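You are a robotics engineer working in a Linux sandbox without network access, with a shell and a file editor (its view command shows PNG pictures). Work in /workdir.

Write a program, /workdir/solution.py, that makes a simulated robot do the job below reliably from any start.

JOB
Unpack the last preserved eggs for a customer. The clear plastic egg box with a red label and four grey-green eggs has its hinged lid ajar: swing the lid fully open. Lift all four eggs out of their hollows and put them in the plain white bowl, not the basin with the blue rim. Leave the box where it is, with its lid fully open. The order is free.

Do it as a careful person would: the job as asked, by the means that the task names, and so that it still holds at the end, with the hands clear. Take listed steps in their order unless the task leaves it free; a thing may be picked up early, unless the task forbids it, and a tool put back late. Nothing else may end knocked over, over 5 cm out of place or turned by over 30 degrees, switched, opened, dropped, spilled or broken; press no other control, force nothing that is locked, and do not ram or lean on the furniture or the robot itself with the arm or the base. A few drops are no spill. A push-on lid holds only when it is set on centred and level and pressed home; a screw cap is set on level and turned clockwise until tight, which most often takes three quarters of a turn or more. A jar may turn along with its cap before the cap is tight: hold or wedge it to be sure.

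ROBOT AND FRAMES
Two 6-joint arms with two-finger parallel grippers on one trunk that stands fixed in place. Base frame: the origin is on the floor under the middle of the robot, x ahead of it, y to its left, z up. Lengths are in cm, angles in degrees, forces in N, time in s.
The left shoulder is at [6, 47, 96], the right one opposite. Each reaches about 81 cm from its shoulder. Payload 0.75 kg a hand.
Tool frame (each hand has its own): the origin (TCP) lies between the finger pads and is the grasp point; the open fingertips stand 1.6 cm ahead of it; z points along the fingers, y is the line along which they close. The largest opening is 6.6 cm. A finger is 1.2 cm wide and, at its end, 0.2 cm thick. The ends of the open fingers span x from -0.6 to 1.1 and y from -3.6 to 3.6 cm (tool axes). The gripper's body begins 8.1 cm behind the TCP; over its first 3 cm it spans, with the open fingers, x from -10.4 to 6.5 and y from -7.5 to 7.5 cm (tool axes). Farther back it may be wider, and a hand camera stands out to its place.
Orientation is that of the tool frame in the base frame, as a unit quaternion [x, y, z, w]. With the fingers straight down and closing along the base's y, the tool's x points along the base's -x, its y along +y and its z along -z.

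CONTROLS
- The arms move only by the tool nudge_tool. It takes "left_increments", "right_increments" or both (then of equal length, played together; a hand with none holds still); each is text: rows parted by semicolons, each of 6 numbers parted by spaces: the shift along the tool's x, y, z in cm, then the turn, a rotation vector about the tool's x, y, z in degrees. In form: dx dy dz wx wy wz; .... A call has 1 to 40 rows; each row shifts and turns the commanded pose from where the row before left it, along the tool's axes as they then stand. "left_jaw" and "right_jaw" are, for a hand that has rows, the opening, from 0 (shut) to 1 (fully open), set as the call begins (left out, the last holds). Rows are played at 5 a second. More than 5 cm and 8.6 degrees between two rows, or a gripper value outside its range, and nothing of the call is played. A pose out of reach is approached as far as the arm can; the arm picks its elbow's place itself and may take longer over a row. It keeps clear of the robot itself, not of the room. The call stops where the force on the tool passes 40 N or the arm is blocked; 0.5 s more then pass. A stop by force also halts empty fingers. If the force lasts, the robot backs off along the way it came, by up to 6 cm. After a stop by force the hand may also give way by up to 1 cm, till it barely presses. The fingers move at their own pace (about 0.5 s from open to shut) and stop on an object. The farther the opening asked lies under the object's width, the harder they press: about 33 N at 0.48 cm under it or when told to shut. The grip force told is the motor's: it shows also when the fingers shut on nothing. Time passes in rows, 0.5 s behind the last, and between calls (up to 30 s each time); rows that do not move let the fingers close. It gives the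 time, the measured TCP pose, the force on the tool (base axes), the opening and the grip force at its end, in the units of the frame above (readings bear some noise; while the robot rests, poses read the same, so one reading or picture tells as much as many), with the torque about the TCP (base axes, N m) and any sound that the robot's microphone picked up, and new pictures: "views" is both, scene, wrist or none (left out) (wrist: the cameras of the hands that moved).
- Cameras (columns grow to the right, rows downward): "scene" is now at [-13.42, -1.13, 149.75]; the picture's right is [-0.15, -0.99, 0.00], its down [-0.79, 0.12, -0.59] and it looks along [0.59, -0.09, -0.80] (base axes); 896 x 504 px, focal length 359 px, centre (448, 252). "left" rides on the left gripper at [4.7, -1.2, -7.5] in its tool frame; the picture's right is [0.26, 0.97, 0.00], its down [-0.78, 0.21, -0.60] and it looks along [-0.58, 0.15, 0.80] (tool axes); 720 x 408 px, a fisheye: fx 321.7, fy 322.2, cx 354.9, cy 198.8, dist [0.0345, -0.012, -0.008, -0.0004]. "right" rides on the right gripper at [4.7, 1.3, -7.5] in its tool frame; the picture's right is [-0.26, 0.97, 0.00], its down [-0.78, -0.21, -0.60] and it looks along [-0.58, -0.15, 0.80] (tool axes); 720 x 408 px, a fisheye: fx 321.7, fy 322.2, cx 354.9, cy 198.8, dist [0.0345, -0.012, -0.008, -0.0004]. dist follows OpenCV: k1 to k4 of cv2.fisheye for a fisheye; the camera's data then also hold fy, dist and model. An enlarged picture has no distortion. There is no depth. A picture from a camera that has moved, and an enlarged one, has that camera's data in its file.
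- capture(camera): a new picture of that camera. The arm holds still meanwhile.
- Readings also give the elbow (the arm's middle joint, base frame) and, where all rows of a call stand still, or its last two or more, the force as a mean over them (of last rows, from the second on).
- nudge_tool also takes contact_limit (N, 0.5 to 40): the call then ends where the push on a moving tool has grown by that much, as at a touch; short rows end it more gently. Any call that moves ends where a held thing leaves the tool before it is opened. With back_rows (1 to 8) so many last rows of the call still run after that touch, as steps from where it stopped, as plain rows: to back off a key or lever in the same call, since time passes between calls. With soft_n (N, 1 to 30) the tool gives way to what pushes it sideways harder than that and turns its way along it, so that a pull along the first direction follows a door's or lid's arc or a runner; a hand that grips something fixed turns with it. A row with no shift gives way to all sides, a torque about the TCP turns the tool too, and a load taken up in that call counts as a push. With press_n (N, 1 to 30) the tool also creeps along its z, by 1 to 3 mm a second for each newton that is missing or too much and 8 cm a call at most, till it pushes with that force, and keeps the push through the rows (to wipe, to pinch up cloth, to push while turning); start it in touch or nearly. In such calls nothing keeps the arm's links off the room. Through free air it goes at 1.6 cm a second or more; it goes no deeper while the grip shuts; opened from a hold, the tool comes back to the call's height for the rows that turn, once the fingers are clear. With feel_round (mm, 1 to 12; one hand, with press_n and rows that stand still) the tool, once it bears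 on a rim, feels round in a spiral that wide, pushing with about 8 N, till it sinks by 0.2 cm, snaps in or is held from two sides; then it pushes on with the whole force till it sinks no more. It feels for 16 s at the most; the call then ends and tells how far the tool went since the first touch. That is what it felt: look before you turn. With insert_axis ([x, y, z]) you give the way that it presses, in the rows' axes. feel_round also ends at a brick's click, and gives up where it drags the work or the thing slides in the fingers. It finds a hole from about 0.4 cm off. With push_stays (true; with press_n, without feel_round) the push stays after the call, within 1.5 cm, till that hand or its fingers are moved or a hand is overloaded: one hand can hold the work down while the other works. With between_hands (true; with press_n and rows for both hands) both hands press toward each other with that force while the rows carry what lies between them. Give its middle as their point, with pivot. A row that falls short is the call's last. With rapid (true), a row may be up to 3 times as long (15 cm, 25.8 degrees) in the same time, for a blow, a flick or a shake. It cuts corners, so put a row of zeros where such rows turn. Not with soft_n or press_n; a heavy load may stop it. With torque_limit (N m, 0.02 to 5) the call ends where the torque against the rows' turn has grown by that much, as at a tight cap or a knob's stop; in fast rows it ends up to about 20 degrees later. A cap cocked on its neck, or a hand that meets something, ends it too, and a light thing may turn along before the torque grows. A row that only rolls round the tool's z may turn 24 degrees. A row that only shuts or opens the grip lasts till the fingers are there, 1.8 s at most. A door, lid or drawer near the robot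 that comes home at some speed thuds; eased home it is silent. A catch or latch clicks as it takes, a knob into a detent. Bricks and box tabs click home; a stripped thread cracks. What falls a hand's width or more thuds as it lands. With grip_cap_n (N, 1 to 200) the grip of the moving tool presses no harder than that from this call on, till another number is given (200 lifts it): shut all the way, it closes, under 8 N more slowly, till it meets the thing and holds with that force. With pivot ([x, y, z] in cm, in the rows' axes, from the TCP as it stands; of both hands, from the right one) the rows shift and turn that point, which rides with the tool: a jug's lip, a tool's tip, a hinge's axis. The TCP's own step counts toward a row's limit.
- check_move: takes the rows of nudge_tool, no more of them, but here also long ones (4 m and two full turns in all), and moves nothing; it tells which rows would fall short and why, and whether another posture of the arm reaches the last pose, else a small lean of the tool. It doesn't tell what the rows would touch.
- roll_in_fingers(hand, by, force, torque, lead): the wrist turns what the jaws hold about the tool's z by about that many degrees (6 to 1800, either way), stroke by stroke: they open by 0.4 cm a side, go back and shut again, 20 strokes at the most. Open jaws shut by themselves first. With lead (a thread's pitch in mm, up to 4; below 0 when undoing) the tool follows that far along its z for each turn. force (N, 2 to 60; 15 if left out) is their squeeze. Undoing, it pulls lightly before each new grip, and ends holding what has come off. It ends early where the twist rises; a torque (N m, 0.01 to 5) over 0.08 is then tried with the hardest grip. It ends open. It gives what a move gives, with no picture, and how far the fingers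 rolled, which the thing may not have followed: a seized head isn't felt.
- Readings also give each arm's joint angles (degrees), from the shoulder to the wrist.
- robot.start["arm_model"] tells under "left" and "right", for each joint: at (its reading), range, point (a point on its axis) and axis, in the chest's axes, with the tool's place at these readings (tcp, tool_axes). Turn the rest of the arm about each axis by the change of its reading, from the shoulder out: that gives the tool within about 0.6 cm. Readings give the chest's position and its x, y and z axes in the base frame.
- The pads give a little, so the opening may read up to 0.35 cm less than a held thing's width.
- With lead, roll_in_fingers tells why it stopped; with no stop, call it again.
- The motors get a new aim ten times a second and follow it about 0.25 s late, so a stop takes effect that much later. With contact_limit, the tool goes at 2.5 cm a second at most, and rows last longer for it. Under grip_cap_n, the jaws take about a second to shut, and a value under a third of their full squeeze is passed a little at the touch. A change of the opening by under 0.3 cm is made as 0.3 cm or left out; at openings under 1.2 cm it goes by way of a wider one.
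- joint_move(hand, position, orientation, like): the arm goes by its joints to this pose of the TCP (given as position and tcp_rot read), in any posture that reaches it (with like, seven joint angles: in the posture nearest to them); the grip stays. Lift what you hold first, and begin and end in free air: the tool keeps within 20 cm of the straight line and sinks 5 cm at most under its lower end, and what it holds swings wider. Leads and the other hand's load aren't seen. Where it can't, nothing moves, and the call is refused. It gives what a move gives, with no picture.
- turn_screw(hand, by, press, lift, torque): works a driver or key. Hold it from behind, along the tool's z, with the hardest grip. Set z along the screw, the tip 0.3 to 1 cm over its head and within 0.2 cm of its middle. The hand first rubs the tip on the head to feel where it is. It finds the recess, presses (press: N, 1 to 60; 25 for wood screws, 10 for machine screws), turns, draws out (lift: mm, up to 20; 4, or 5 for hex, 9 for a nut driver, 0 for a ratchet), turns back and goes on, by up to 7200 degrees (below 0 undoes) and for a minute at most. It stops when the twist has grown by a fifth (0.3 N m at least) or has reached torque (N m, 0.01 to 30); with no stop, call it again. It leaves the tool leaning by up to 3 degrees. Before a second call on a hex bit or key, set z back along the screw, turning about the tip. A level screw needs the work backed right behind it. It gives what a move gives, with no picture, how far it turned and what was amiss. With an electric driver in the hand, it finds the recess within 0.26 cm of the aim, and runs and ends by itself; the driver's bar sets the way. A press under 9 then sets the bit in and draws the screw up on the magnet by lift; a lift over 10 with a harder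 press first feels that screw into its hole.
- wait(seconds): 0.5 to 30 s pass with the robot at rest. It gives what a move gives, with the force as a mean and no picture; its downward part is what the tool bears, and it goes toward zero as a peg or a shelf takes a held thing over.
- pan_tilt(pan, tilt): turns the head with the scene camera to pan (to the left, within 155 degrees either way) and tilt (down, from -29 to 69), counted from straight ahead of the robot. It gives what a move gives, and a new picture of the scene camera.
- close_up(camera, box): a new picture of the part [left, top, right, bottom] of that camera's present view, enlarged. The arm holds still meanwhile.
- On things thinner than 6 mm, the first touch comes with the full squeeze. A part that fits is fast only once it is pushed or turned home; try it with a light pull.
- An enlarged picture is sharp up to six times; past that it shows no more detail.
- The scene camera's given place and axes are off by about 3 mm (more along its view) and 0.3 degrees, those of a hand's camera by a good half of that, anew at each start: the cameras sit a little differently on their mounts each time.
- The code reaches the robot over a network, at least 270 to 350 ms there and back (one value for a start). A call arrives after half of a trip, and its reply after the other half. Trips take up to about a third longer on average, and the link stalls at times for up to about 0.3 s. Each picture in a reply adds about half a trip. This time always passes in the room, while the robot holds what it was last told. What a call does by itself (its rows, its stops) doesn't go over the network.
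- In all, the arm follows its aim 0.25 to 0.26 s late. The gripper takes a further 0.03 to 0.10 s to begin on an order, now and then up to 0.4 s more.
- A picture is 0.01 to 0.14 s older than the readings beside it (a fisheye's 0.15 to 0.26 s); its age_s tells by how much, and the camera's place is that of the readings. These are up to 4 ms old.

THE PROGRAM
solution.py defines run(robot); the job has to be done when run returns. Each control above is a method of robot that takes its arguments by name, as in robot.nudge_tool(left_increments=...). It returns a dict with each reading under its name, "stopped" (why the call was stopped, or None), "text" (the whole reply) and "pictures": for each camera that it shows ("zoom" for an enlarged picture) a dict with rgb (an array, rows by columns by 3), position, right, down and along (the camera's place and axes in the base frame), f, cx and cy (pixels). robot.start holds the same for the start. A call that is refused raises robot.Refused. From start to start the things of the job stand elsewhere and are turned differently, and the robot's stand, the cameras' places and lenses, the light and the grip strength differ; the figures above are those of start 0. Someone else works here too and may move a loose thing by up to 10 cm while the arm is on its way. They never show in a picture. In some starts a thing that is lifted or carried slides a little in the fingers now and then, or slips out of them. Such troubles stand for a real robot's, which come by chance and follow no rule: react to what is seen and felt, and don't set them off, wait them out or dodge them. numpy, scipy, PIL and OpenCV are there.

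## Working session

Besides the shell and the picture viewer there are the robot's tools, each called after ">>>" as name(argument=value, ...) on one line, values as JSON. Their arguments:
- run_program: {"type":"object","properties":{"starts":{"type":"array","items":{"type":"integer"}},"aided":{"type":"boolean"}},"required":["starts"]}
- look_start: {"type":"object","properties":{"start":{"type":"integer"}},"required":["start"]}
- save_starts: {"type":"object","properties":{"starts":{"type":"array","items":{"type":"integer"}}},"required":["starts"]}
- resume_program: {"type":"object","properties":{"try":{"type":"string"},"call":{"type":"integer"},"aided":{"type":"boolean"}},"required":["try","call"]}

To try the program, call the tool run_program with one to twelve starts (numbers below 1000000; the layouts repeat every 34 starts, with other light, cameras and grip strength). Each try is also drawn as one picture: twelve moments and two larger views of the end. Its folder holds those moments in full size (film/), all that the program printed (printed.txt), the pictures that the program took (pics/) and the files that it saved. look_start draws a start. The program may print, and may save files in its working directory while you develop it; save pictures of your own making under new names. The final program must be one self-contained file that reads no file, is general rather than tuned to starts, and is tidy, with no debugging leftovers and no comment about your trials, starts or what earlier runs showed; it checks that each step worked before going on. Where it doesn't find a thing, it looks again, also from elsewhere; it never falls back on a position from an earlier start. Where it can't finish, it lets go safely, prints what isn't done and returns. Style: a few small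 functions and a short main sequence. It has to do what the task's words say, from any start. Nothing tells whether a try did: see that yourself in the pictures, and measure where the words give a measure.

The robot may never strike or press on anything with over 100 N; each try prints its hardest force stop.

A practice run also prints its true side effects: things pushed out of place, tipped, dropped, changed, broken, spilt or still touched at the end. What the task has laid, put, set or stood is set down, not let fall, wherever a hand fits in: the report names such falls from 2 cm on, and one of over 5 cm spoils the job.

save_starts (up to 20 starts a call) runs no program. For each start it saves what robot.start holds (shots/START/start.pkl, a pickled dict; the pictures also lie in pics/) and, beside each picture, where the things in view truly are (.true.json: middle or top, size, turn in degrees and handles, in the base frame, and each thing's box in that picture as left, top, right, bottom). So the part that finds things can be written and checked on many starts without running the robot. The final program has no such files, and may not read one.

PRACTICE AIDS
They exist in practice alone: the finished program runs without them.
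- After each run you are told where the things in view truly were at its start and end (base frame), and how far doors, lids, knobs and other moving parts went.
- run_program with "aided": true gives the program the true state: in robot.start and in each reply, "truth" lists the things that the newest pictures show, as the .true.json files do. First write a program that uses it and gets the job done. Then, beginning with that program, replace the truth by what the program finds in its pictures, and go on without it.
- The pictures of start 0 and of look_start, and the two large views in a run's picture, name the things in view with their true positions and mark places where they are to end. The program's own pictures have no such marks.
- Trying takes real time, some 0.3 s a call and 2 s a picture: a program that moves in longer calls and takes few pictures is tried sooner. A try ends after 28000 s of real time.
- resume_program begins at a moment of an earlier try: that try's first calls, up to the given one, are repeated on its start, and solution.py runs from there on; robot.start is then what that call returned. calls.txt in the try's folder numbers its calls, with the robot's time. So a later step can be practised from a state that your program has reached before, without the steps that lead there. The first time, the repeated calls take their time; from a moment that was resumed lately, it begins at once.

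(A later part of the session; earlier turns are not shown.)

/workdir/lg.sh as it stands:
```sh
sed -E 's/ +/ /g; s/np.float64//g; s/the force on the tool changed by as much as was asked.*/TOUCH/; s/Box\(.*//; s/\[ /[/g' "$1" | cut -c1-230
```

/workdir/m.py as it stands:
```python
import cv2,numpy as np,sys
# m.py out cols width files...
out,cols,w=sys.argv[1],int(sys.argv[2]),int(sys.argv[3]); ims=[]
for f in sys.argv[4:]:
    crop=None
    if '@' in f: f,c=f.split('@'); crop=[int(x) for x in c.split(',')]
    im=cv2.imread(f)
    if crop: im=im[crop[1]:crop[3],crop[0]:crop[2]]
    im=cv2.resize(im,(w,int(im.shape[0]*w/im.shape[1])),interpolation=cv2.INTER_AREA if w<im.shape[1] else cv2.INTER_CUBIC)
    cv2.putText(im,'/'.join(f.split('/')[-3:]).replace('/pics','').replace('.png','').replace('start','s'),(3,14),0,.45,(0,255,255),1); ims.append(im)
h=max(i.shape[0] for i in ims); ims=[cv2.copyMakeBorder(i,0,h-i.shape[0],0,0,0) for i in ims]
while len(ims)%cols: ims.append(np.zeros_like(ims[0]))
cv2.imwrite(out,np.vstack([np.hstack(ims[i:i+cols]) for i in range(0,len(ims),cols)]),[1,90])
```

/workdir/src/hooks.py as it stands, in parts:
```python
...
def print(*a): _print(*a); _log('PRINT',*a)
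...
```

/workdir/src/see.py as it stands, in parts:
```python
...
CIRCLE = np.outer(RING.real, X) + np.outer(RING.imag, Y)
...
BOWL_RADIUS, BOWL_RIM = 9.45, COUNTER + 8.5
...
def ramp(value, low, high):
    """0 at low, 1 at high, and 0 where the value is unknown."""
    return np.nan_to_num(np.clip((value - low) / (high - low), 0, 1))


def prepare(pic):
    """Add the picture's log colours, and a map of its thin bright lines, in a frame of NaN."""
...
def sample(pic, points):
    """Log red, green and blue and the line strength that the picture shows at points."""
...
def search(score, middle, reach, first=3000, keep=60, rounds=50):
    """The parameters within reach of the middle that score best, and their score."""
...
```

>>> run_program(starts=[1026,1027,1029,1030,1033,1046,1047,1049], aided=false)

```text
start 1026: the program ran to its end; ended at 432 s after 220 calls; force stops 0; side effects: none; picture: runs/017_start1026/film.png
truly, at the start (base frame, cm): large egg box lid middle [49.8, 11.9, 92.2], turned to 23.6 degrees (shut 0.0, open 170.0); large preserved egg middle [45.6, 11.9, 87.5], turned -91.0 degrees; noodle bowl middle [48.4, -23.1, 89.2], turned -86.0 degrees; large preserved egg middle [45.7, 6.5, 87.5], turned 90.0 degrees; large preserved egg middle [45.7, 1.1, 87.5], turned -90.0 degrees; large preserved egg middle [51.4, 6.5, 87.5], turned 90.0 degrees; sweet rice cracker pack middle [48.6, 33.1, 89.2], turned -88.0 degrees; large egg box middle [48.5, 11.9, 86.4], turned -90.0 degrees; sweet rice cracker pack middle [48.4, 33.3, 86.7], turned -92.0 degrees; white tray middle [51.6, 38.5, 88.7], turned -89.0 degrees; sweet rice cracker pack middle [57.4, 33.6, 88.4], turned -86.0 degrees; sweet rice cracker pack middle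 [58.4, 33.6, 86.2], turned -89.0 degrees; bottle cap middle [71.5, 32.4, 105.3], turned -78.0 degrees
truly, at the end (base frame, cm): large egg box lid middle [61.7, 11.8, 86.7], turned to 170.0 degrees (shut 0.0, open 170.0); large preserved egg middle [45.8, -21.8, 89.3], turned 162.0 degrees; noodle bowl middle [48.4, -23.1, 89.2], turned -86.0 degrees; large preserved egg middle [46.7, -26.3, 90.1], turned 73.0 degrees; large preserved egg middle [50.0, -19.6, 90.3], turned -110.0 degrees; large preserved egg middle [50.0, -23.8, 88.1], turned -42.0 degrees; milk biscuit roll middle [47.6, 62.1, 92.5], turned -90.0 degrees; sweet rice cracker pack middle [48.6, 33.1, 89.2], turned -88.0 degrees; milk biscuit roll middle [47.8, 58.7, 87.9], turned -90.0 degrees; sweet rice cracker pack middle [46.9, 69.8, 95.1], turned -168.0 degrees; white tray middle [51.6, 38.5, 88.7], turned -89.0 degrees; sweet rice cracker pack middle [48.4, 33.3, 86.7], turned -92.0 degrees; egg cake pack middle [46.2, 69.6, 92.3], turned -88.0 degrees; milk biscuit roll middle [47.2, 65.5, 87.9], turned -90.0 degrees; sweet rice cracker pack middle [57.4, 33.6, 88.4], turned -86.0 degrees; milk biscuit roll middle [47.2, 73.2, 87.9], turned -89.0 degrees
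truly, parts that move: large egg box lid turns from 0 (shut) to 170 (open) degrees: 23.6 at the start, 23.6 to 170 on the way, 170 at the end; one key slides from 0 (shut) to 2 (open) mm: -0 at the start, -0 to -0 on the way, -0 at the end; cash drawer slides from 0 (shut) to 330 (open) mm: 0 at the start, 0 to 0 on the way, 0 at the end; two key slides from 0 (shut) to 2 (open) mm: -0 at the start, -0 to -0 on the way, -0 at the end; three key slides from 0 (shut) to 2 (open) mm: -0 at the start, -0 to -0 on the way, -0 at the end; four key slides from 0 (shut) to 2 (open) mm: -0 at the start, -0 to -0 on the way, -0 at the end; five key slides from 0 (shut) to 2 (open) mm: -0 at the start, -0 to -0 on the way, -0 at the end; seven key slides from 0 (shut) to 2 (open) mm: -0 at the start, -0 to -0 on the way, -0 at the end

start 1027: the program ran to its end; ended at 1024 s after 361 calls; force stops 0; side effects: bowl tipped; large egg box egg on the floor; bowl was pushed out of place; picture: runs/017_start1027/film.png
truly, at the start (base frame, cm): large egg box lid middle [49.8, 21.9, 92.2], turned to 23.6 degrees (shut 0.0, open 170.0); large preserved egg middle [45.6, 21.9, 87.5], turned -91.0 degrees; noodle bowl middle [51.4, -8.9, 89.2], turned -164.0 degrees; large preserved egg middle [45.7, 16.5, 87.5], turned 90.0 degrees; large preserved egg middle [45.7, 11.1, 87.5], turned -90.0 degrees; large preserved egg middle [51.4, 16.5, 87.5], turned 90.0 degrees; sweet rice cracker pack middle [48.6, 43.1, 89.2], turned -88.0 degrees; large egg box middle [48.5, 21.9, 86.4], turned -90.0 degrees; sweet rice cracker pack middle [48.4, 43.3, 86.7], turned -92.0 degrees; white tray middle [51.6, 48.5, 88.7], turned -89.0 degrees; sweet rice cracker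 pack middle [57.4, 43.6, 88.4], turned -86.0 degrees; sweet rice cracker pack middle [58.4, 43.6, 86.2], turned -89.0 degrees; bottle cap middle [71.5, 42.4, 105.3], turned -78.0 degrees
truly, at the end (base frame, cm): large egg box lid middle [61.5, 21.8, 86.9], turned to 170.0 degrees (shut 0.0, open 170.0); large preserved egg middle [45.5, 21.8, 87.5], turned -90.0 degrees; noodle bowl middle [46.9, -15.2, 90.4], turned 170.0 degrees; large preserved egg middle [45.6, 16.3, 87.5], turned 90.0 degrees; large preserved egg middle [45.7, 11.0, 87.5], turned -89.0 degrees; large preserved egg middle [37.9, 1.3, 2.4], turned -16.0 degrees; sweet rice cracker pack middle [48.6, 43.1, 89.2], turned -88.0 degrees; sweet rice cracker pack middle [48.4, 43.3, 86.7], turned -92.0 degrees; white tray middle [51.6, 48.5, 88.7], turned -89.0 degrees; sweet rice cracker pack middle [57.4, 43.6, 88.4], turned -86.0 degrees; milk biscuit roll middle [47.6, 72.1, 92.5], turned -90.0 degrees; milk biscuit roll middle [47.8, 68.7, 87.9], turned -90.0 degrees; sweet rice cracker pack middle [58.4, 43.6, 86.2], turned -89.0 degrees; large egg box middle [48.4, 21.7, 86.4], turned -90.0 degrees; sweet rice cracker pack middle [46.9, 79.8, 95.1], turned -168.0 degrees
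truly, parts that move: large egg box lid turns from 0 (shut) to 170 (open) degrees: 23.6 at the start, 23.6 to 170 on the way, 170 at the end; one key slides from 0 (shut) to 2 (open) mm: -0 at the start, -0 to -0 on the way, -0 at the end; two key slides from 0 (shut) to 2 (open) mm: -0 at the start, -0 to -0 on the way, -0 at the end; cash drawer slides from 0 (shut) to 330 (open) mm: 0 at the start, 0 to 0 on the way, 0 at the end; three key slides from 0 (shut) to 2 (open) mm: -0 at the start, -0 to -0 on the way, -0 at the end; four key slides from 0 (shut) to 2 (open) mm: -0 at the start, -0 to -0 on the way, -0 at the end; five key slides from 0 (shut) to 2 (open) mm: -0 at the start, -0 to -0 on the way, -0 at the end; seven key slides from 0 (shut) to 2 (open) mm: -0 at the start, -0 to -0 on the way, -0 at the end
Setback: the right hand does not see the bowl
Setback: the right hand does not see the bowl
Setback: the right hand does not see the bowl
Setback: the right hand does not see the bowl
Setback: the right hand does not see the bowl
Setback: the right hand does not see the bowl
Setback: the right hand does not see the bowl
Setback: the right hand does not see the bowl
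Setback: the right hand does not see the bowl
Setback: the right hand does not see the bowl
Setback: the right hand does not see the bowl
Setback: the right hand does not see the bowl
Setback: the right hand does not see the bowl
Setback: the right hand does not see the bowl
Setback: the right hand does not see the bowl
Setback: the right hand does not see the bowl
Setback: the right hand does not see the bowl
Setback: the right hand does not see the bowl
Setback: the right hand does not see the bowl
Setback: the right hand does not see the bowl
Setback: the right hand does not see the bowl
Setback: the right hand does not see the bowl
Setback: the right hand does not see the bowl
Setback: the right hand does not see the bowl
Setback: the right hand does not see the bowl
Not done: only 0 of the 4 eggs are in the bowl.

start 1029: the program ran to its end; ended at 414 s after 227 calls; force stops 0; side effects: none; picture: runs/017_start1029/film.png
truly, at the start (base frame, cm): large egg box lid middle [39.8, 11.9, 92.2], turned to 23.6 degrees (shut 0.0, open 170.0); large preserved egg middle [35.6, 11.9, 87.5], turned -91.0 degrees; noodle bowl middle [41.0, -26.1, 89.2], turned -158.0 degrees; large preserved egg middle [35.7, 6.5, 87.5], turned 90.0 degrees; large preserved egg middle [35.7, 1.1, 87.5], turned -90.0 degrees; large preserved egg middle [41.4, 6.5, 87.5], turned 90.0 degrees; large egg box middle [38.5, 11.9, 86.4], turned -90.0 degrees; sweet rice cracker pack middle [38.6, 33.1, 89.2], turned -88.0 degrees; sweet rice cracker pack middle [38.4, 33.3, 86.7], turned -92.0 degrees; sweet rice cracker pack middle [47.4, 33.6, 88.4], turned -86.0 degrees; reset key middle [59.6, 2.0, 89.6], slid to -0.0 (shut 0.0, open 0.2); white tray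 middle [41.6, 38.5, 88.7], turned -89.0 degrees; add key middle [59.6, 4.4, 89.6], slid to -0.0 (shut 0.0, open 0.2); one key middle [59.6, 11.4, 89.6], slid to -0.0 (shut 0.0, open 0.2); tare key middle [61.6, 2.0, 90.4], slid to -0.0 (shut 0.0, open 0.2); two key middle [59.6, 9.1, 89.6], slid to -0.0 (shut 0.0, open 0.2)
truly, at the end (base frame, cm): large egg box lid middle [51.1, 12.1, 86.4], turned to 170.0 degrees (shut 0.0, open 170.0); large preserved egg middle [40.1, -28.8, 89.2], turned -119.0 degrees; noodle bowl middle [41.0, -26.1, 89.2], turned -158.0 degrees; large preserved egg middle [44.4, -27.2, 90.1], turned -15.0 degrees; large preserved egg middle [37.3, -25.3, 90.6], turned 167.0 degrees; large preserved egg middle [41.2, -24.3, 88.1], turned 2.0 degrees; milk biscuit roll middle [37.6, 62.1, 92.5], turned -90.0 degrees; sweet rice cracker pack middle [38.6, 33.1, 89.2], turned -88.0 degrees; white tray middle [41.6, 38.5, 88.7], turned -89.0 degrees; milk biscuit roll middle [37.8, 58.7, 87.9], turned -90.0 degrees; sweet rice cracker pack middle [38.4, 33.3, 86.7], turned -92.0 degrees; sweet rice cracker pack middle [36.9, 69.8, 95.1], turned -168.0 degrees; egg cake pack middle [36.2, 69.6, 92.3], turned -88.0 degrees; milk biscuit roll middle [37.2, 65.5, 87.9], turned -90.0 degrees; sweet rice cracker pack middle [47.4, 33.6, 88.4], turned -86.0 degrees; bottle cap middle [61.3, 39.1, 105.3], turned -112.0 degrees
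truly, parts that move: large egg box lid turns from 0 (shut) to 170 (open) degrees: 23.6 at the start, 23.6 to 170 on the way, 170 at the end; reset key slides from 0 (shut) to 2 (open) mm: -0 at the start, -0 to -0 on the way, -0 at the end; add key slides from 0 (shut) to 2 (open) mm: -0 at the start, -0 to -0 on the way, -0 at the end; one key slides from 0 (shut) to 2 (open) mm: -0 at the start, -0 to -0 on the way, -0 at the end; tare key slides from 0 (shut) to 2 (open) mm: -0 at the start, -0 to -0 on the way, -0 at the end; two key slides from 0 (shut) to 2 (open) mm: -0 at the start, -0 to -0 on the way, -0 at the end; cash drawer slides from 0 (shut) to 330 (open) mm: 0 at the start, 0 to 0 on the way, 0 at the end; three key slides from 0 (shut) to 2 (open) mm: -0 at the start, -0 to -0 on the way, -0 at the end

start 1030: the program ran to its end; ended at 431 s after 223 calls; force stops 0; side effects: none; picture: runs/017_start1030/film.png
truly, at the start (base frame, cm): large egg box lid middle [49.8, 21.9, 92.2], turned to 23.6 degrees (shut 0.0, open 170.0); large preserved egg middle [45.6, 21.9, 87.5], turned -91.0 degrees; noodle bowl middle [49.8, -19.3, 89.2], turned -83.0 degrees; large preserved egg middle [45.7, 16.5, 87.5], turned 90.0 degrees; large preserved egg middle [45.7, 11.1, 87.5], turned -90.0 degrees; large preserved egg middle [51.4, 16.5, 87.5], turned 90.0 degrees; large egg box middle [48.5, 21.9, 86.4], turned -90.0 degrees; sweet rice cracker pack middle [48.6, 43.1, 89.2], turned -88.0 degrees; sweet rice cracker pack middle [48.4, 43.3, 86.7], turned -92.0 degrees; white tray middle [51.6, 48.5, 88.7], turned -89.0 degrees; sweet rice cracker pack middle [57.4, 43.6, 88.4], turned -86.0 degrees
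truly, at the end (base frame, cm): large egg box lid middle [61.0, 21.8, 86.4], turned to 170.0 degrees (shut 0.0, open 170.0); large preserved egg middle [47.4, -21.0, 89.4], turned -132.0 degrees; noodle bowl middle [49.8, -19.3, 89.2], turned -82.0 degrees; large preserved egg middle [52.1, -21.9, 89.9], turned -45.0 degrees; large preserved egg middle [47.0, -16.4, 90.6], turned 134.0 degrees; large preserved egg middle [50.8, -17.8, 88.1], turned -56.0 degrees; sweet rice cracker pack middle [48.6, 43.1, 89.2], turned -88.0 degrees; sweet rice cracker pack middle [48.4, 43.3, 86.7], turned -92.0 degrees; white tray middle [51.6, 48.5, 88.7], turned -89.0 degrees; sweet rice cracker pack middle [57.4, 43.6, 88.4], turned -86.0 degrees; milk biscuit roll middle [47.6, 72.1, 92.5], turned -90.0 degrees; milk biscuit roll middle [47.8, 68.7, 87.9], turned -90.0 degrees; large egg box middle [47.9, 21.8, 86.8], turned -90.0 degrees; sweet rice cracker pack middle [58.4, 43.6, 86.2], turned -89.0 degrees; sweet rice cracker pack middle [46.9, 79.8, 95.1], turned -168.0 degrees
truly, parts that move: large egg box lid turns from 0 (shut) to 170 (open) degrees: 23.6 at the start, 23.6 to 170 on the way, 170 at the end; cash drawer slides from 0 (shut) to 330 (open) mm: 0 at the start, 0 to 0 on the way, 0 at the end; one key slides from 0 (shut) to 2 (open) mm: -0 at the start, -0 to -0 on the way, -0 at the end; two key slides from 0 (shut) to 2 (open) mm: -0 at the start, -0 to -0 on the way, -0 at the end; three key slides from 0 (shut) to 2 (open) mm: -0 at the start, -0 to -0 on the way, -0 at the end; four key slides from 0 (shut) to 2 (open) mm: -0 at the start, -0 to -0 on the way, -0 at the end; five key slides from 0 (shut) to 2 (open) mm: -0 at the start, -0 to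 -0 on the way, -0 at the end; seven key slides from 0 (shut) to 2 (open) mm: -0 at the start, -0 to -0 on the way, -0 at the end

start 1033: the program ran to its end; ended at 411 s after 220 calls; force stops 0; side effects: none; picture: runs/017_start1033/film.png
truly, at the start (base frame, cm): large egg box lid middle [44.8, 11.9, 92.2], turned to 23.6 degrees (shut 0.0, open 170.0); large preserved egg middle [40.6, 11.9, 87.5], turned -91.0 degrees; noodle bowl middle [46.0, -22.9, 89.2], turned -27.0 degrees; large preserved egg middle [40.7, 6.5, 87.5], turned 90.0 degrees; large preserved egg middle [40.7, 1.1, 87.5], turned -90.0 degrees; large preserved egg middle [46.4, 6.5, 87.5], turned 90.0 degrees; large egg box middle [43.5, 11.9, 86.4], turned -90.0 degrees; sweet rice cracker pack middle [43.6, 33.1, 89.2], turned -88.0 degrees; sweet rice cracker pack middle [43.4, 33.3, 86.7], turned -92.0 degrees; sweet rice cracker pack middle [52.4, 33.6, 88.4], turned -86.0 degrees; white tray middle [46.6, 38.5, 88.7], turned -89.0 degrees; sweet rice cracker pack middle [53.4, 33.6, 86.2], turned -89.0 degrees; bottle cap middle [66.5, 32.4, 105.3], turned -78.0 degrees; one key middle [64.6, 11.4, 89.6], slid to -0.0 (shut 0.0, open 0.2); two key middle [64.6, 9.1, 89.6], slid to -0.0 (shut 0.0, open 0.2); three key middle [64.6, 6.7, 89.6], slid to -0.0 (shut 0.0, open 0.2)
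truly, at the end (base frame, cm): large egg box lid middle [56.5, 12.0, 86.9], turned to 170.0 degrees (shut 0.0, open 170.0); large preserved egg middle [43.6, -21.4, 89.2], turned 162.0 degrees; noodle bowl middle [46.0, -22.9, 89.2], turned -27.0 degrees; large preserved egg middle [44.2, -26.0, 90.0], turned 79.0 degrees; large preserved egg middle [47.5, -19.3, 90.7], turned -120.0 degrees; large preserved egg middle [47.8, -23.3, 88.1], turned 100.0 degrees; milk biscuit roll middle [42.6, 62.1, 92.5], turned -90.0 degrees; sweet rice cracker pack middle [43.6, 33.1, 89.2], turned -88.0 degrees; milk biscuit roll middle [42.8, 58.7, 87.9], turned -90.0 degrees; white tray middle [46.6, 38.5, 88.7], turned -89.0 degrees; sweet rice cracker pack middle [43.4, 33.3, 86.7], turned -92.0 degrees; sweet rice cracker pack middle [41.9, 69.8, 95.1], turned -168.0 degrees; egg cake pack middle [41.2, 69.6, 92.3], turned -88.0 degrees; milk biscuit roll middle [42.2, 65.5, 87.9], turned -90.0 degrees; sweet rice cracker pack middle [52.4, 33.6, 88.4], turned -86.0 degrees; sweet rice cracker pack middle [53.4, 33.6, 86.2], turned -89.0 degrees
truly, parts that move: large egg box lid turns from 0 (shut) to 170 (open) degrees: 23.6 at the start, 23.6 to 170 on the way, 170 at the end; one key slides from 0 (shut) to 2 (open) mm: -0 at the start, -0 to -0 on the way, -0 at the end; two key slides from 0 (shut) to 2 (open) mm: -0 at the start, -0 to -0 on the way, -0 at the end; three key slides from 0 (shut) to 2 (open) mm: -0 at the start, -0 to -0 on the way, -0 at the end; cash drawer slides from 0 (shut) to 330 (open) mm: 0 at the start, 0 to 0 on the way, 0 at the end; four key slides from 0 (shut) to 2 (open) mm: -0 at the start, -0 to -0 on the way, -0 at the end; five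 key slides from 0 (shut) to 2 (open) mm: -0 at the start, -0 to -0 on the way, -0 at the end; seven key slides from 0 (shut) to 2 (open) mm: -0 at the start, -0 to -0 on the way, -0 at the end

start 1046: the program ran to its end; ended at 415 s after 224 calls; force stops 0; side effects: none; picture: runs/017_start1046/film.png
truly, at the start (base frame, cm): large egg box lid middle [44.8, 16.9, 92.2], turned to 23.6 degrees (shut 0.0, open 170.0); large preserved egg middle [40.6, 16.9, 87.5], turned -91.0 degrees; noodle bowl middle [42.9, -10.0, 89.2], turned -5.0 degrees; large preserved egg middle [40.7, 11.5, 87.5], turned 90.0 degrees; large preserved egg middle [40.7, 6.1, 87.5], turned -90.0 degrees; large preserved egg middle [46.4, 11.5, 87.5], turned 90.0 degrees; large egg box middle [43.5, 16.9, 86.4], turned -90.0 degrees; sweet rice cracker pack middle [43.6, 38.1, 89.2], turned -88.0 degrees; sweet rice cracker pack middle [43.4, 38.3, 86.7], turned -92.0 degrees; sweet rice cracker pack middle [52.4, 38.6, 88.4], turned -86.0 degrees; white tray middle [46.6, 43.5, 88.7], turned -89.0 degrees; sweet rice cracker pack middle [53.4, 38.6, 86.2], turned -89.0 degrees; bottle cap middle [66.5, 37.4, 105.3], turned -78.0 degrees; one key middle [64.6, 16.4, 89.6], slid to -0.0 (shut 0.0, open 0.2); two key middle [64.6, 14.1, 89.6], slid to -0.0 (shut 0.0, open 0.2); three key middle [64.6, 11.7, 89.6], slid to -0.0 (shut 0.0, open 0.2)
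truly, at the end (base frame, cm): large egg box lid middle [56.3, 16.9, 86.4], turned to 170.0 degrees (shut 0.0, open 170.0); large preserved egg middle [40.3, -9.3, 89.2], turned 173.0 degrees; noodle bowl middle [42.9, -10.0, 89.2], turned -5.0 degrees; large preserved egg middle [42.5, -13.5, 89.9], turned 90.0 degrees; large preserved egg middle [43.2, -5.9, 90.7], turned -100.0 degrees; large preserved egg middle [44.8, -9.6, 88.2], turned 37.0 degrees; sweet rice cracker pack middle [43.6, 38.1, 89.2], turned -88.0 degrees; sweet rice cracker pack middle [43.4, 38.3, 86.7], turned -92.0 degrees; white tray middle [46.6, 43.5, 88.7], turned -89.0 degrees; milk biscuit roll middle [42.6, 67.1, 92.5], turned -90.0 degrees; milk biscuit roll middle [42.8, 63.7, 87.9], turned -90.0 degrees; sweet rice cracker pack middle [52.4, 38.6, 88.4], turned -86.0 degrees; sweet rice cracker pack middle [41.9, 74.8, 95.1], turned -168.0 degrees; sweet rice cracker pack middle [53.4, 38.6, 86.2], turned -89.0 degrees; egg cake pack middle [41.2, 74.6, 92.3], turned -88.0 degrees; milk biscuit roll middle [42.2, 70.5, 87.9], turned -90.0 degrees
truly, parts that move: large egg box lid turns from 0 (shut) to 170 (open) degrees: 23.6 at the start, 23.6 to 170 on the way, 170 at the end; one key slides from 0 (shut) to 2 (open) mm: -0 at the start, -0 to -0 on the way, -0 at the end; two key slides from 0 (shut) to 2 (open) mm: -0 at the start, -0 to -0 on the way, -0 at the end; three key slides from 0 (shut) to 2 (open) mm: -0 at the start, -0 to -0 on the way, -0 at the end; cash drawer slides from 0 (shut) to 330 (open) mm: 0 at the start, 0 to 0 on the way, 0 at the end; four key slides from 0 (shut) to 2 (open) mm: -0 at the start, -0 to -0 on the way, -0 at the end; five key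 slides from 0 (shut) to 2 (open) mm: -0 at the start, -0 to -0 on the way, -0 at the end; seven key slides from 0 (shut) to 2 (open) mm: -0 at the start, -0 to -0 on the way, -0 at the end

start 1047: the program ran to its end; ended at 405 s after 223 calls; force stops 0; side effects: none; picture: runs/017_start1047/film.png
truly, at the start (base frame, cm): large egg box lid middle [44.8, 16.9, 92.2], turned to 23.6 degrees (shut 0.0, open 170.0); large preserved egg middle [40.6, 16.9, 87.5], turned -91.0 degrees; noodle bowl middle [48.1, -19.0, 89.2], turned 99.0 degrees; large preserved egg middle [40.7, 11.5, 87.5], turned 90.0 degrees; large preserved egg middle [40.7, 6.1, 87.5], turned -90.0 degrees; large preserved egg middle [46.4, 11.5, 87.5], turned 90.0 degrees; large egg box middle [43.5, 16.9, 86.4], turned -90.0 degrees; sweet rice cracker pack middle [43.6, 38.1, 89.2], turned -88.0 degrees; sweet rice cracker pack middle [43.4, 38.3, 86.7], turned -92.0 degrees; sweet rice cracker pack middle [52.4, 38.6, 88.4], turned -86.0 degrees; white tray middle [46.6, 43.5, 88.7], turned -89.0 degrees; sweet rice cracker pack middle [53.4, 38.6, 86.2], turned -89.0 degrees; one key middle [64.6, 16.4, 89.6], slid to -0.0 (shut 0.0, open 0.2); two key middle [64.6, 14.1, 89.6], slid to -0.0 (shut 0.0, open 0.2); bottle cap middle [66.5, 37.4, 105.3], turned -78.0 degrees; three key middle [64.6, 11.7, 89.6], slid to -0.0 (shut 0.0, open 0.2)
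truly, at the end (base frame, cm): large egg box lid middle [56.0, 17.9, 86.4], turned to 170.0 degrees (shut 0.0, open 170.0); large preserved egg middle [50.9, -19.9, 89.4], turned 160.0 degrees; noodle bowl middle [48.0, -19.2, 89.2], turned 98.0 degrees; large preserved egg middle [47.2, -22.7, 90.0], turned 74.0 degrees; large preserved egg middle [49.3, -15.6, 90.5], turned -83.0 degrees; large preserved egg middle [46.5, -18.5, 88.1], turned 57.0 degrees; sweet rice cracker pack middle [43.6, 38.1, 89.2], turned -88.0 degrees; sweet rice cracker pack middle [43.4, 38.3, 86.7], turned -92.0 degrees; white tray middle [46.6, 43.5, 88.7], turned -89.0 degrees; milk biscuit roll middle [42.6, 67.1, 92.5], turned -90.0 degrees; milk biscuit roll middle [42.8, 63.7, 87.9], turned -90.0 degrees; sweet rice cracker pack middle [52.4, 38.6, 88.4], turned -86.0 degrees; sweet rice cracker pack middle [41.9, 74.8, 95.1], turned -168.0 degrees; egg cake pack middle [41.2, 74.6, 92.3], turned -88.0 degrees; sweet rice cracker pack middle [53.4, 38.6, 86.2], turned -89.0 degrees; milk biscuit roll middle [42.2, 70.5, 87.9], turned -90.0 degrees
truly, parts that move: large egg box lid turns from 0 (shut) to 170 (open) degrees: 23.6 at the start, 23.6 to 170 on the way, 170 at the end; one key slides from 0 (shut) to 2 (open) mm: -0 at the start, -0 to -0 on the way, -0 at the end; two key slides from 0 (shut) to 2 (open) mm: -0 at the start, -0 to -0 on the way, -0 at the end; three key slides from 0 (shut) to 2 (open) mm: -0 at the start, -0 to -0 on the way, -0 at the end; cash drawer slides from 0 (shut) to 330 (open) mm: 0 at the start, 0 to 0 on the way, 0 at the end; four key slides from 0 (shut) to 2 (open) mm: -0 at the start, -0 to -0 on the way, -0 at the end; five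 key slides from 0 (shut) to 2 (open) mm: -0 at the start, -0 to -0 on the way, -0 at the end; seven key slides from 0 (shut) to 2 (open) mm: -0 at the start, -0 to -0 on the way, -0 at the end

start 1049: the program ran to its end; ended at 416 s after 223 calls; force stops 0; side effects: none; picture: runs/017_start1049/film.png
truly, at the start (base frame, cm): large egg box lid middle [44.8, 11.9, 92.2], turned to 23.6 degrees (shut 0.0, open 170.0); large preserved egg middle [40.6, 11.9, 87.5], turned -91.0 degrees; noodle bowl middle [43.7, -22.6, 89.2], turned -67.0 degrees; large preserved egg middle [40.7, 6.4, 87.5], turned 90.0 degrees; large preserved egg middle [40.7, 1.1, 87.5], turned -90.0 degrees; large preserved egg middle [46.4, 6.4, 87.5], turned 90.0 degrees; sweet rice cracker pack middle [43.6, 33.1, 89.2], turned -88.0 degrees; large egg box middle [43.5, 11.9, 86.4], turned -90.0 degrees; sweet rice cracker pack middle [43.4, 33.3, 86.7], turned -92.0 degrees; white tray middle [46.6, 38.5, 88.7], turned -89.0 degrees; sweet rice cracker pack middle [52.4, 33.6, 88.4], turned -86.0 degrees; sweet rice cracker pack middle [53.4, 33.6, 86.2], turned -89.0 degrees; bottle cap middle [66.5, 32.4, 105.3], turned -78.0 degrees; bottle cap middle [66.3, 39.1, 105.3], turned -112.0 degrees; one key middle [64.7, 11.4, 89.6], slid to -0.0 (shut 0.0, open 0.2); two key middle [64.7, 9.0, 89.6], slid to -0.0 (shut 0.0, open 0.2)
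truly, at the end (base frame, cm): large egg box lid middle [55.7, 12.3, 86.4], turned to 170.0 degrees (shut 0.0, open 170.0); large preserved egg middle [41.7, -24.6, 89.2], turned -127.0 degrees; noodle bowl middle [43.7, -22.6, 89.2], turned -67.0 degrees; large preserved egg middle [46.4, -24.9, 90.0], turned -33.0 degrees; large preserved egg middle [40.7, -20.0, 90.5], turned 138.0 degrees; large preserved egg middle [44.6, -21.0, 88.1], turned -43.0 degrees; milk biscuit roll middle [42.6, 62.1, 92.5], turned -90.0 degrees; sweet rice cracker pack middle [43.6, 33.1, 89.2], turned -88.0 degrees; white tray middle [46.6, 38.5, 88.7], turned -89.0 degrees; milk biscuit roll middle [42.8, 58.7, 87.9], turned -90.0 degrees; sweet rice cracker pack middle [43.4, 33.3, 86.7], turned -92.0 degrees; sweet rice cracker pack middle [41.9, 69.7, 95.1], turned -168.0 degrees; egg cake pack middle [41.2, 69.6, 92.3], turned -88.0 degrees; milk biscuit roll middle [42.2, 65.5, 87.9], turned -90.0 degrees; sweet rice cracker pack middle [52.4, 33.6, 88.4], turned -86.0 degrees; sweet rice cracker pack middle [53.4, 33.6, 86.2], turned -89.0 degrees
truly, parts that move: large egg box lid turns from 0 (shut) to 170 (open) degrees: 23.6 at the start, 23.6 to 170 on the way, 170 at the end; one key slides from 0 (shut) to 2 (open) mm: -0 at the start, -0 to -0 on the way, -0 at the end; two key slides from 0 (shut) to 2 (open) mm: -0 at the start, -0 to -0 on the way, -0 at the end; cash drawer slides from 0 (shut) to 330 (open) mm: 0 at the start, 0 to 0 on the way, 0 at the end; three key slides from 0 (shut) to 2 (open) mm: -0 at the start, -0 to -0 on the way, -0 at the end; four key slides from 0 (shut) to 2 (open) mm: -0 at the start, -0 to -0 on the way, -0 at the end; five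 key slides from 0 (shut) to 2 (open) mm: -0 at the start, -0 to -0 on the way, -0 at the end; seven key slides from 0 (shut) to 2 (open) mm: -0 at the start, -0 to -0 on the way, -0 at the end
```

```bash
cd /workdir && bash lg.sh runs/017_start1027/log.txt | cut -c1-120 | grep -v "egg #" | sed -n '/^hand_over/,$p' | sed -n 1,34p; ls runs/017_start1027/pics | grep png | sed -n 14,30p | tr '\n' ' '
```

```text
hand_over 
 #32 71s l [50.07 2.93 100.13] F [-21 12 -3] w 4.41 8.6 
 #33 76s r [49.73 -6.07 104.28] F [-18 -10 -4] w 6.61 0.0 
 in tool [-0.23 -0.22 10.1 ]
 #35 78s r [50.36 -1.4 100.98] F [-21 -14 -3] w 6.61 0.2 
 in tool [0.23 -0.29 4.28]
 #37 81s r [50.44 -0.24 99.68] F [-20 -15 -1] w 6.61 0.2 
 in tool [0.3 0.1 2.44]
 #39 83s r [50.43 0.08 99.68] F [-21 -15 -2] w 6.61 0.0 
 in tool [0.31 -0.09 2.12]
 #41 85s r [50.5 0.59 99.29] F [-21 -16 -2] w 6.61 0.0 
 in tool [0.38 -0.11 1.48]
 #43 87s r [50.34 1.1 98.99] F [-15 -12 0] w 6.61 0.2 
 in tool [0.17 -0.17 0.9 ]
 #45 90s r [50.54 1.39 98.54] F [-22 -16 -1] w 6.61 0.0 
 in tool [0.33 0.01 0.46]
 #47 94s r [50.63 1.44 98.37] F [-1 -2 3] w 4.49 9.2 
 #48 95s l [50.25 2.96 100.06] F [1 0 2] w 6.61 0.1 
 #49 98s l [50.5 11.04 104.56] F [17 -9 0] w 6.61 0.0 
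 seat right [0.42 0.16 0.3 ]
 #51 102s l [26.49 44.93 113.63] F [10 -2 6] w 6.61 0.0 
lay_in_bowl [51.96 -8.92 93.5 ]
 #52 105s r [47.08 -8.94 101.09] F [4 3 -8] w 4.47 9.1 
 bowl #53 [51.1 -9.1 93.33] 0.26
 #54 110s r [27.28 -43.22 111.81] F [11 4 8] w 4.47 10.0 
 bowl #55 [51.96 -8.92 93.5 ] 0.91
 #56 117s r [46.85 -9.17 103.94] F [-19 -18 -11] w 4.47 8.9 
 bowl #57 [51.11 -9.14 93.39] 0.25
 #58 122s r [27.26 -43.3 111.8 ] F [12 3 7] w 4.47 9.2 
 bowl #59 [51.96 -8.92 93.5 ] 0.91
 #60 129s r [46.78 -9.36 103.62] F [-11 -10 -3] w 4.47 9.1 
 bowl #61 [51.14 -9.13 93.39] 0.26
 #62 134s r [27.09 -43.11 111.87] F [11 3 7] w 4.47 9.8 
 bowl #63 [51.96 -8.92 93.5 ] 0.91
028_left.png 030_left.png 033_left.png 035_left.png 039_left.png 043_right.png 046_right.png 048_right.png 050_right.png 053_right.png 055_right.png 057_right.png 062_right.png 066_right.png 069_scene.png 072_right.png 074_scene.png 
```

```bash
cd /workdir && python m.py /tmp/a.jpg 2 720 runs/017_start1027/pics/066_right.png runs/017_start1027/film/11_*.png;  bash lg.sh runs/017_start1027/log.txt | cut -c1-120 | tail -14; grep -h -A2 "^lay_in_bowl" runs/01[3467]_*/log.txt | grep "bowl #" | awk '{print $NF}' | sort | uniq -c | awk '{printf "%s:%s ",$2,$1}'
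```

```text
 bowl #351 [51.96 -8.92 93.5 ] 0.91
PRINT Setback: the right hand does not see the bowl
back_off
 #352 1002s r [51.84 2.12 99.12] F [-20 -21 -5] w 4.38 10.0 
 #353 1005s r [52.55 3.79 91.84] F [5 7 6] w 4.35 9.6 
 #354 1007s r [52.74 2.9 89.82] F [6 8 5] w 4.35 9.8 
 #355 1009s r [52.89 2.71 89.22] F [0 -1 5] w 4.35 10.1 
 #356 1011s r [52.91 2.89 88.59] F [-9 -12 7] w 4.35 10.0 
 #357 1013s r [52.93 3.16 88.58] F [0 -3 8] w 4.35 10.0 
 #358 1014s r [52.85 3.45 88.41] F [17 18 12] w 4.35 8.6 
 #359 1017s r [52.88 3.48 88.41] F [-2 -4 0] w 5.54 0.0 
 #360 1019s r [51.47 2.31 94.71] F [0 0 -9] w 5.54 0.0 
 #361 1024s r [26.13 -44.3 109.64] F [10 3 3] w 5.54 0.0 
PRINT Not done: only 0 of the 4 eggs are in the bowl.
0.23:4 0.24:4 0.25:6 0.26:4 0.27:4 0.28:2 0.29:1 0.40:1 0.41:1 0.42:1 0.43:3 0.44:11 0.45:4 0.46:12 0.47:4 0.48:7 0.49:8 0.50:7 0.51:10 0.52:4 0.53:7 0.54:5 0.55:4 0.56:5 0.57:2 0.58:1 0.59:1 
```

View /tmp/a.jpg

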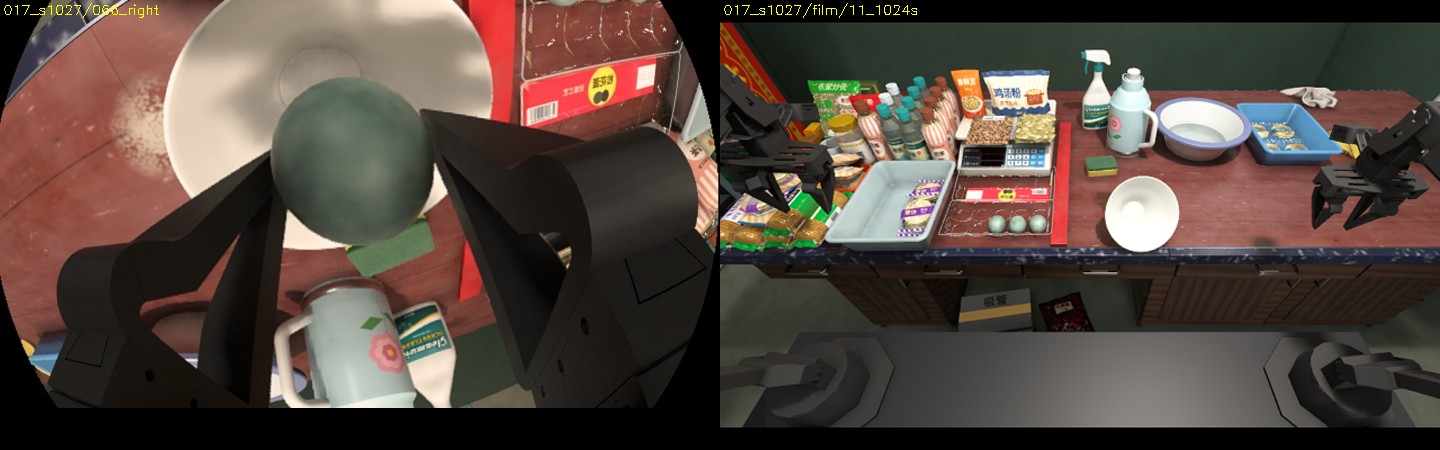

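```bash
cd /workdir && cat > t8.py <<'EOF'
import sys,glob,json,re,cv2,numpy as np,pickle
from multiprocessing import Pool
exec(open('src/see.py').read())
def load(f):
    j=json.load(open(f[:-4]+'.json')); j['rgb']=cv2.imread(f)[...,::-1]; return prepare(j)
def make(a,b,lo,hi):
    def score(pic,centres):
        gap = max(0.1, 1.5 * np.linalg.norm(centres.mean(0) - pic["position"]) / pic["f"])
        radii = BOWL_RADIUS + np.array([-3, -1.2, -gap, gap, 1.2])
        red, green, blue, _ = sample(pic, centres[:, None] + radii[:, None, None, None] * CIRCLE)
        white = ramp(abs(green - red) + abs(blue - green), a,b) * ramp(blue, lo,hi)
        edge = ramp(blue[2] - blue[3], 0, 0.6) + 0.5 * ramp(blue[1] - blue[4], 0.1, 0.5)
        return (white[1] * (edge + 0.3 * white[0]) * (1 - ramp(blue[4] - red[4], 0.1, 0.3))).mean(1) / 1.8
    return score
V=[make(.3,.15,4.2,4.8),make(.45,.27,4.0,4.6)]
def one(d):
    m=re.search(r'bowl #\d+ \[(.*?)\]',open(d+'/log.txt').read()); bowl=np.array([float(x) for x in m.group(1).split()]); out=[]
    fs=[]
    for f in sorted(glob.glob(d+'/pics/*_right.png')):
        j=json.load(open(f[:-4]+'.json')); p=np.array(j['position']); 
        if np.linalg.norm((p-bowl)[:2])<16 and j['along'][2]<-.5 and p[2]>101 and abs(p[1]-bowl[1])<9 and '000' not in f[-14:]: fs.append((f,'hi' if p[0]-bowl[0]<-8.5 and p[2]>108 else 'lo'))
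    fs=fs[:2]+fs[-3:]+[(sorted(glob.glob(d+'/pics/*_scene.png'))[1],'sc')]
    for f,k in fs:
        pic=load(f); r=[]
        for sc in V:
            mid,sl=([48,-12,BOWL_RIM],[24,42,0]) if k=='sc' else (bowl,[13,13,2])
            x,mk=search(lambda c:sc(pic,c),mid,sl,first=8000)
            y,mf=search(lambda c:sc(pic,c)-(np.linalg.norm((c-bowl)[:,:2],axis=1)<4),mid,sl,first=8000)
            r+=[np.linalg.norm(x-bowl),mk,mf]
        out.append((d[-9:],f[-13:-4],k,*r))
    return out
if __name__=='__main__':
    R=sum(Pool(2).map(one,sorted(glob.glob('runs/01[3467]_*'))),[])
    for k in('sc','hi','lo'):
        a=np.array([r[3:] for r in R if r[2]==k]); print(k,len(a))
        for i in(0,3): print('  dist max %.1f  mark min %.2f p10 %.2f med %.2f | false max %.2f | min ratio %.1f'%(a[:,i].max(),a[:,i+1].min(),np.percentile(a[:,i+1],10),np.median(a[:,i+1]),a[:,i+2].max(),(a[:,i+1]/a[:,i+2]).min()))
    for r in R:
        if r[6]>2.5 or r[7]<.25: print(r[:3],np.round(r[3:],2))
EOF
time python t8.py
```

```text
sc 26
  dist max 0.0  mark min 0.85 p10 0.88 med 0.95 | false max 0.41 | min ratio 2.1
  dist max 0.0  mark min 0.85 p10 0.88 med 0.95 | false max 0.46 | min ratio 1.9
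hi 73
  dist max 11.1  mark min 0.15 p10 0.43 med 0.50 | false max 0.37 | min ratio 1.0
  dist max 11.5  mark min 0.20 p10 0.44 med 0.51 | false max 0.36 | min ratio 1.0
lo 57
  dist max 18.5  mark min 0.20 p10 0.23 med 0.32 | false max 0.33 | min ratio 1.0
  dist max 18.5  mark min 0.21 p10 0.24 med 0.36 | false max 0.34 | min ratio 1.0
('13_start1', '042_right', 'lo') [14.29  0.22  0.22 13.68  0.22  0.22]
('13_start5', '042_right', 'hi') [9.51 0.22 0.22 9.49 0.26 0.26]
('4_start10', '043_right', 'lo') [17.51  0.24  0.25 15.95  0.25  0.25]
('4_start12', '043_right', 'lo') [17.52  0.24  0.24 17.62  0.25  0.25]
('4_start14', '040_right', 'lo') [17.31  0.24  0.24 17.31  0.24  0.24]
('14_start8', '064_right', 'lo') [17.77  0.27  0.27 17.86  0.27  0.27]
('14_start8', '249_right', 'lo') [13.64  0.21  0.21 13.    0.24  0.24]
('6_start17', '045_right', 'lo') [16.54  0.23  0.23 16.46  0.24  0.23]
('6_start19', '042_right', 'lo') [1.14 0.21 0.19 3.22 0.21 0.18]
('6_start19', '045_right', 'lo') [16.45  0.22  0.22 16.44  0.24  0.24]
('6_start20', '043_right', 'lo') [18.29  0.21  0.21 18.29  0.23  0.23]
('6_start22', '042_right', 'lo') [18.49  0.2   0.2  18.49  0.22  0.22]
('6_start22', '065_right', 'hi') [2.51 0.41 0.25 2.51 0.45 0.29]
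('6_start22', '243_right', 'hi') [2.89 0.44 0.25 2.89 0.48 0.29]
('6_start22', '255_right', 'hi') [2.82 0.53 0.37 2.82 0.53 0.35]
('start1030', '044_right', 'lo') [17.78  0.25  0.25 17.79  0.25  0.25]
('start1047', '039_right', 'hi') [11.09  0.15  0.15 11.49  0.2   0.21]
('start1047', '243_right', 'lo') [3.82 0.25 0.18 3.82 0.27 0.2 ]
real	1m25.341s
user	2m24.128s
sys	0m11.292s
```

```bash
cd /workdir && python - <<'EOF'
s=open('t8.py').read()
s=s.replace("and '000' not in f[-14:]","and int(f[-13:-10])>58 and np.array(j['right'])[2]**2<.16").replace("fs=fs[:2]+fs[-3:]+[(sorted(glob.glob(d+'/pics/*_scene.png'))[1],'sc')]","fs=fs[:12] if '1027' not in d else fs[:3]").replace("V=[make(.3,.15,4.2,4.8),make(.45,.27,4.0,4.6)]","V=[make(.45,.27,4.0,4.6)]").replace("('sc','hi','lo')","('hi','lo')").replace("for i in(0,3)","for i in(0,)").replace("if r[6]>2.5 or r[7]<.25","if r[3]>2.5 or r[4]<r[5]+.08 or '1027' in r[0]")
open('t8.py','w').write(s)
EOF
python t8.py
```

```text
hi 192
  dist max 3.0  mark min 0.37 p10 0.47 med 0.52 | false max 0.40 | min ratio 1.3
lo 101
  dist max 3.8  mark min 0.25 p10 0.31 med 0.44 | false max 0.36 | min ratio 1.2
('4_start13', '276_right', 'lo') [1.34 0.29 0.22]
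('14_start8', '206_right', 'lo') [1.53 0.33 0.25]
('6_start17', '190_right', 'lo') [0.32 0.27 0.23]
('6_start19', '241_right', 'lo') [0.66 0.29 0.22]
('6_start22', '065_right', 'hi') [2.51 0.45 0.29]
('6_start22', '078_right', 'hi') [2.75 0.57 0.37]
('6_start22', '129_right', 'hi') [2.83 0.48 0.31]
('6_start22', '131_right', 'lo') [2.84 0.44 0.35]
('6_start22', '140_right', 'hi') [2.76 0.61 0.4 ]
('6_start22', '188_right', 'hi') [3.   0.47 0.3 ]
('6_start22', '191_right', 'lo') [2.1  0.31 0.23]
('6_start22', '201_right', 'hi') [2.82 0.58 0.37]
('6_start22', '243_right', 'hi') [2.89 0.48 0.29]
('6_start22', '255_right', 'hi') [2.82 0.53 0.35]
('start1027', '066_right', 'lo') [0.91 0.41 0.23]
('start1027', '072_right', 'hi') [0.95 0.37 0.23]
('start1027', '076_right', 'hi') [0.91 0.37 0.23]
('start1047', '243_right', 'lo') [3.82 0.27 0.2 ]
('start1049', '187_right', 'lo') [0.6  0.25 0.19]
```

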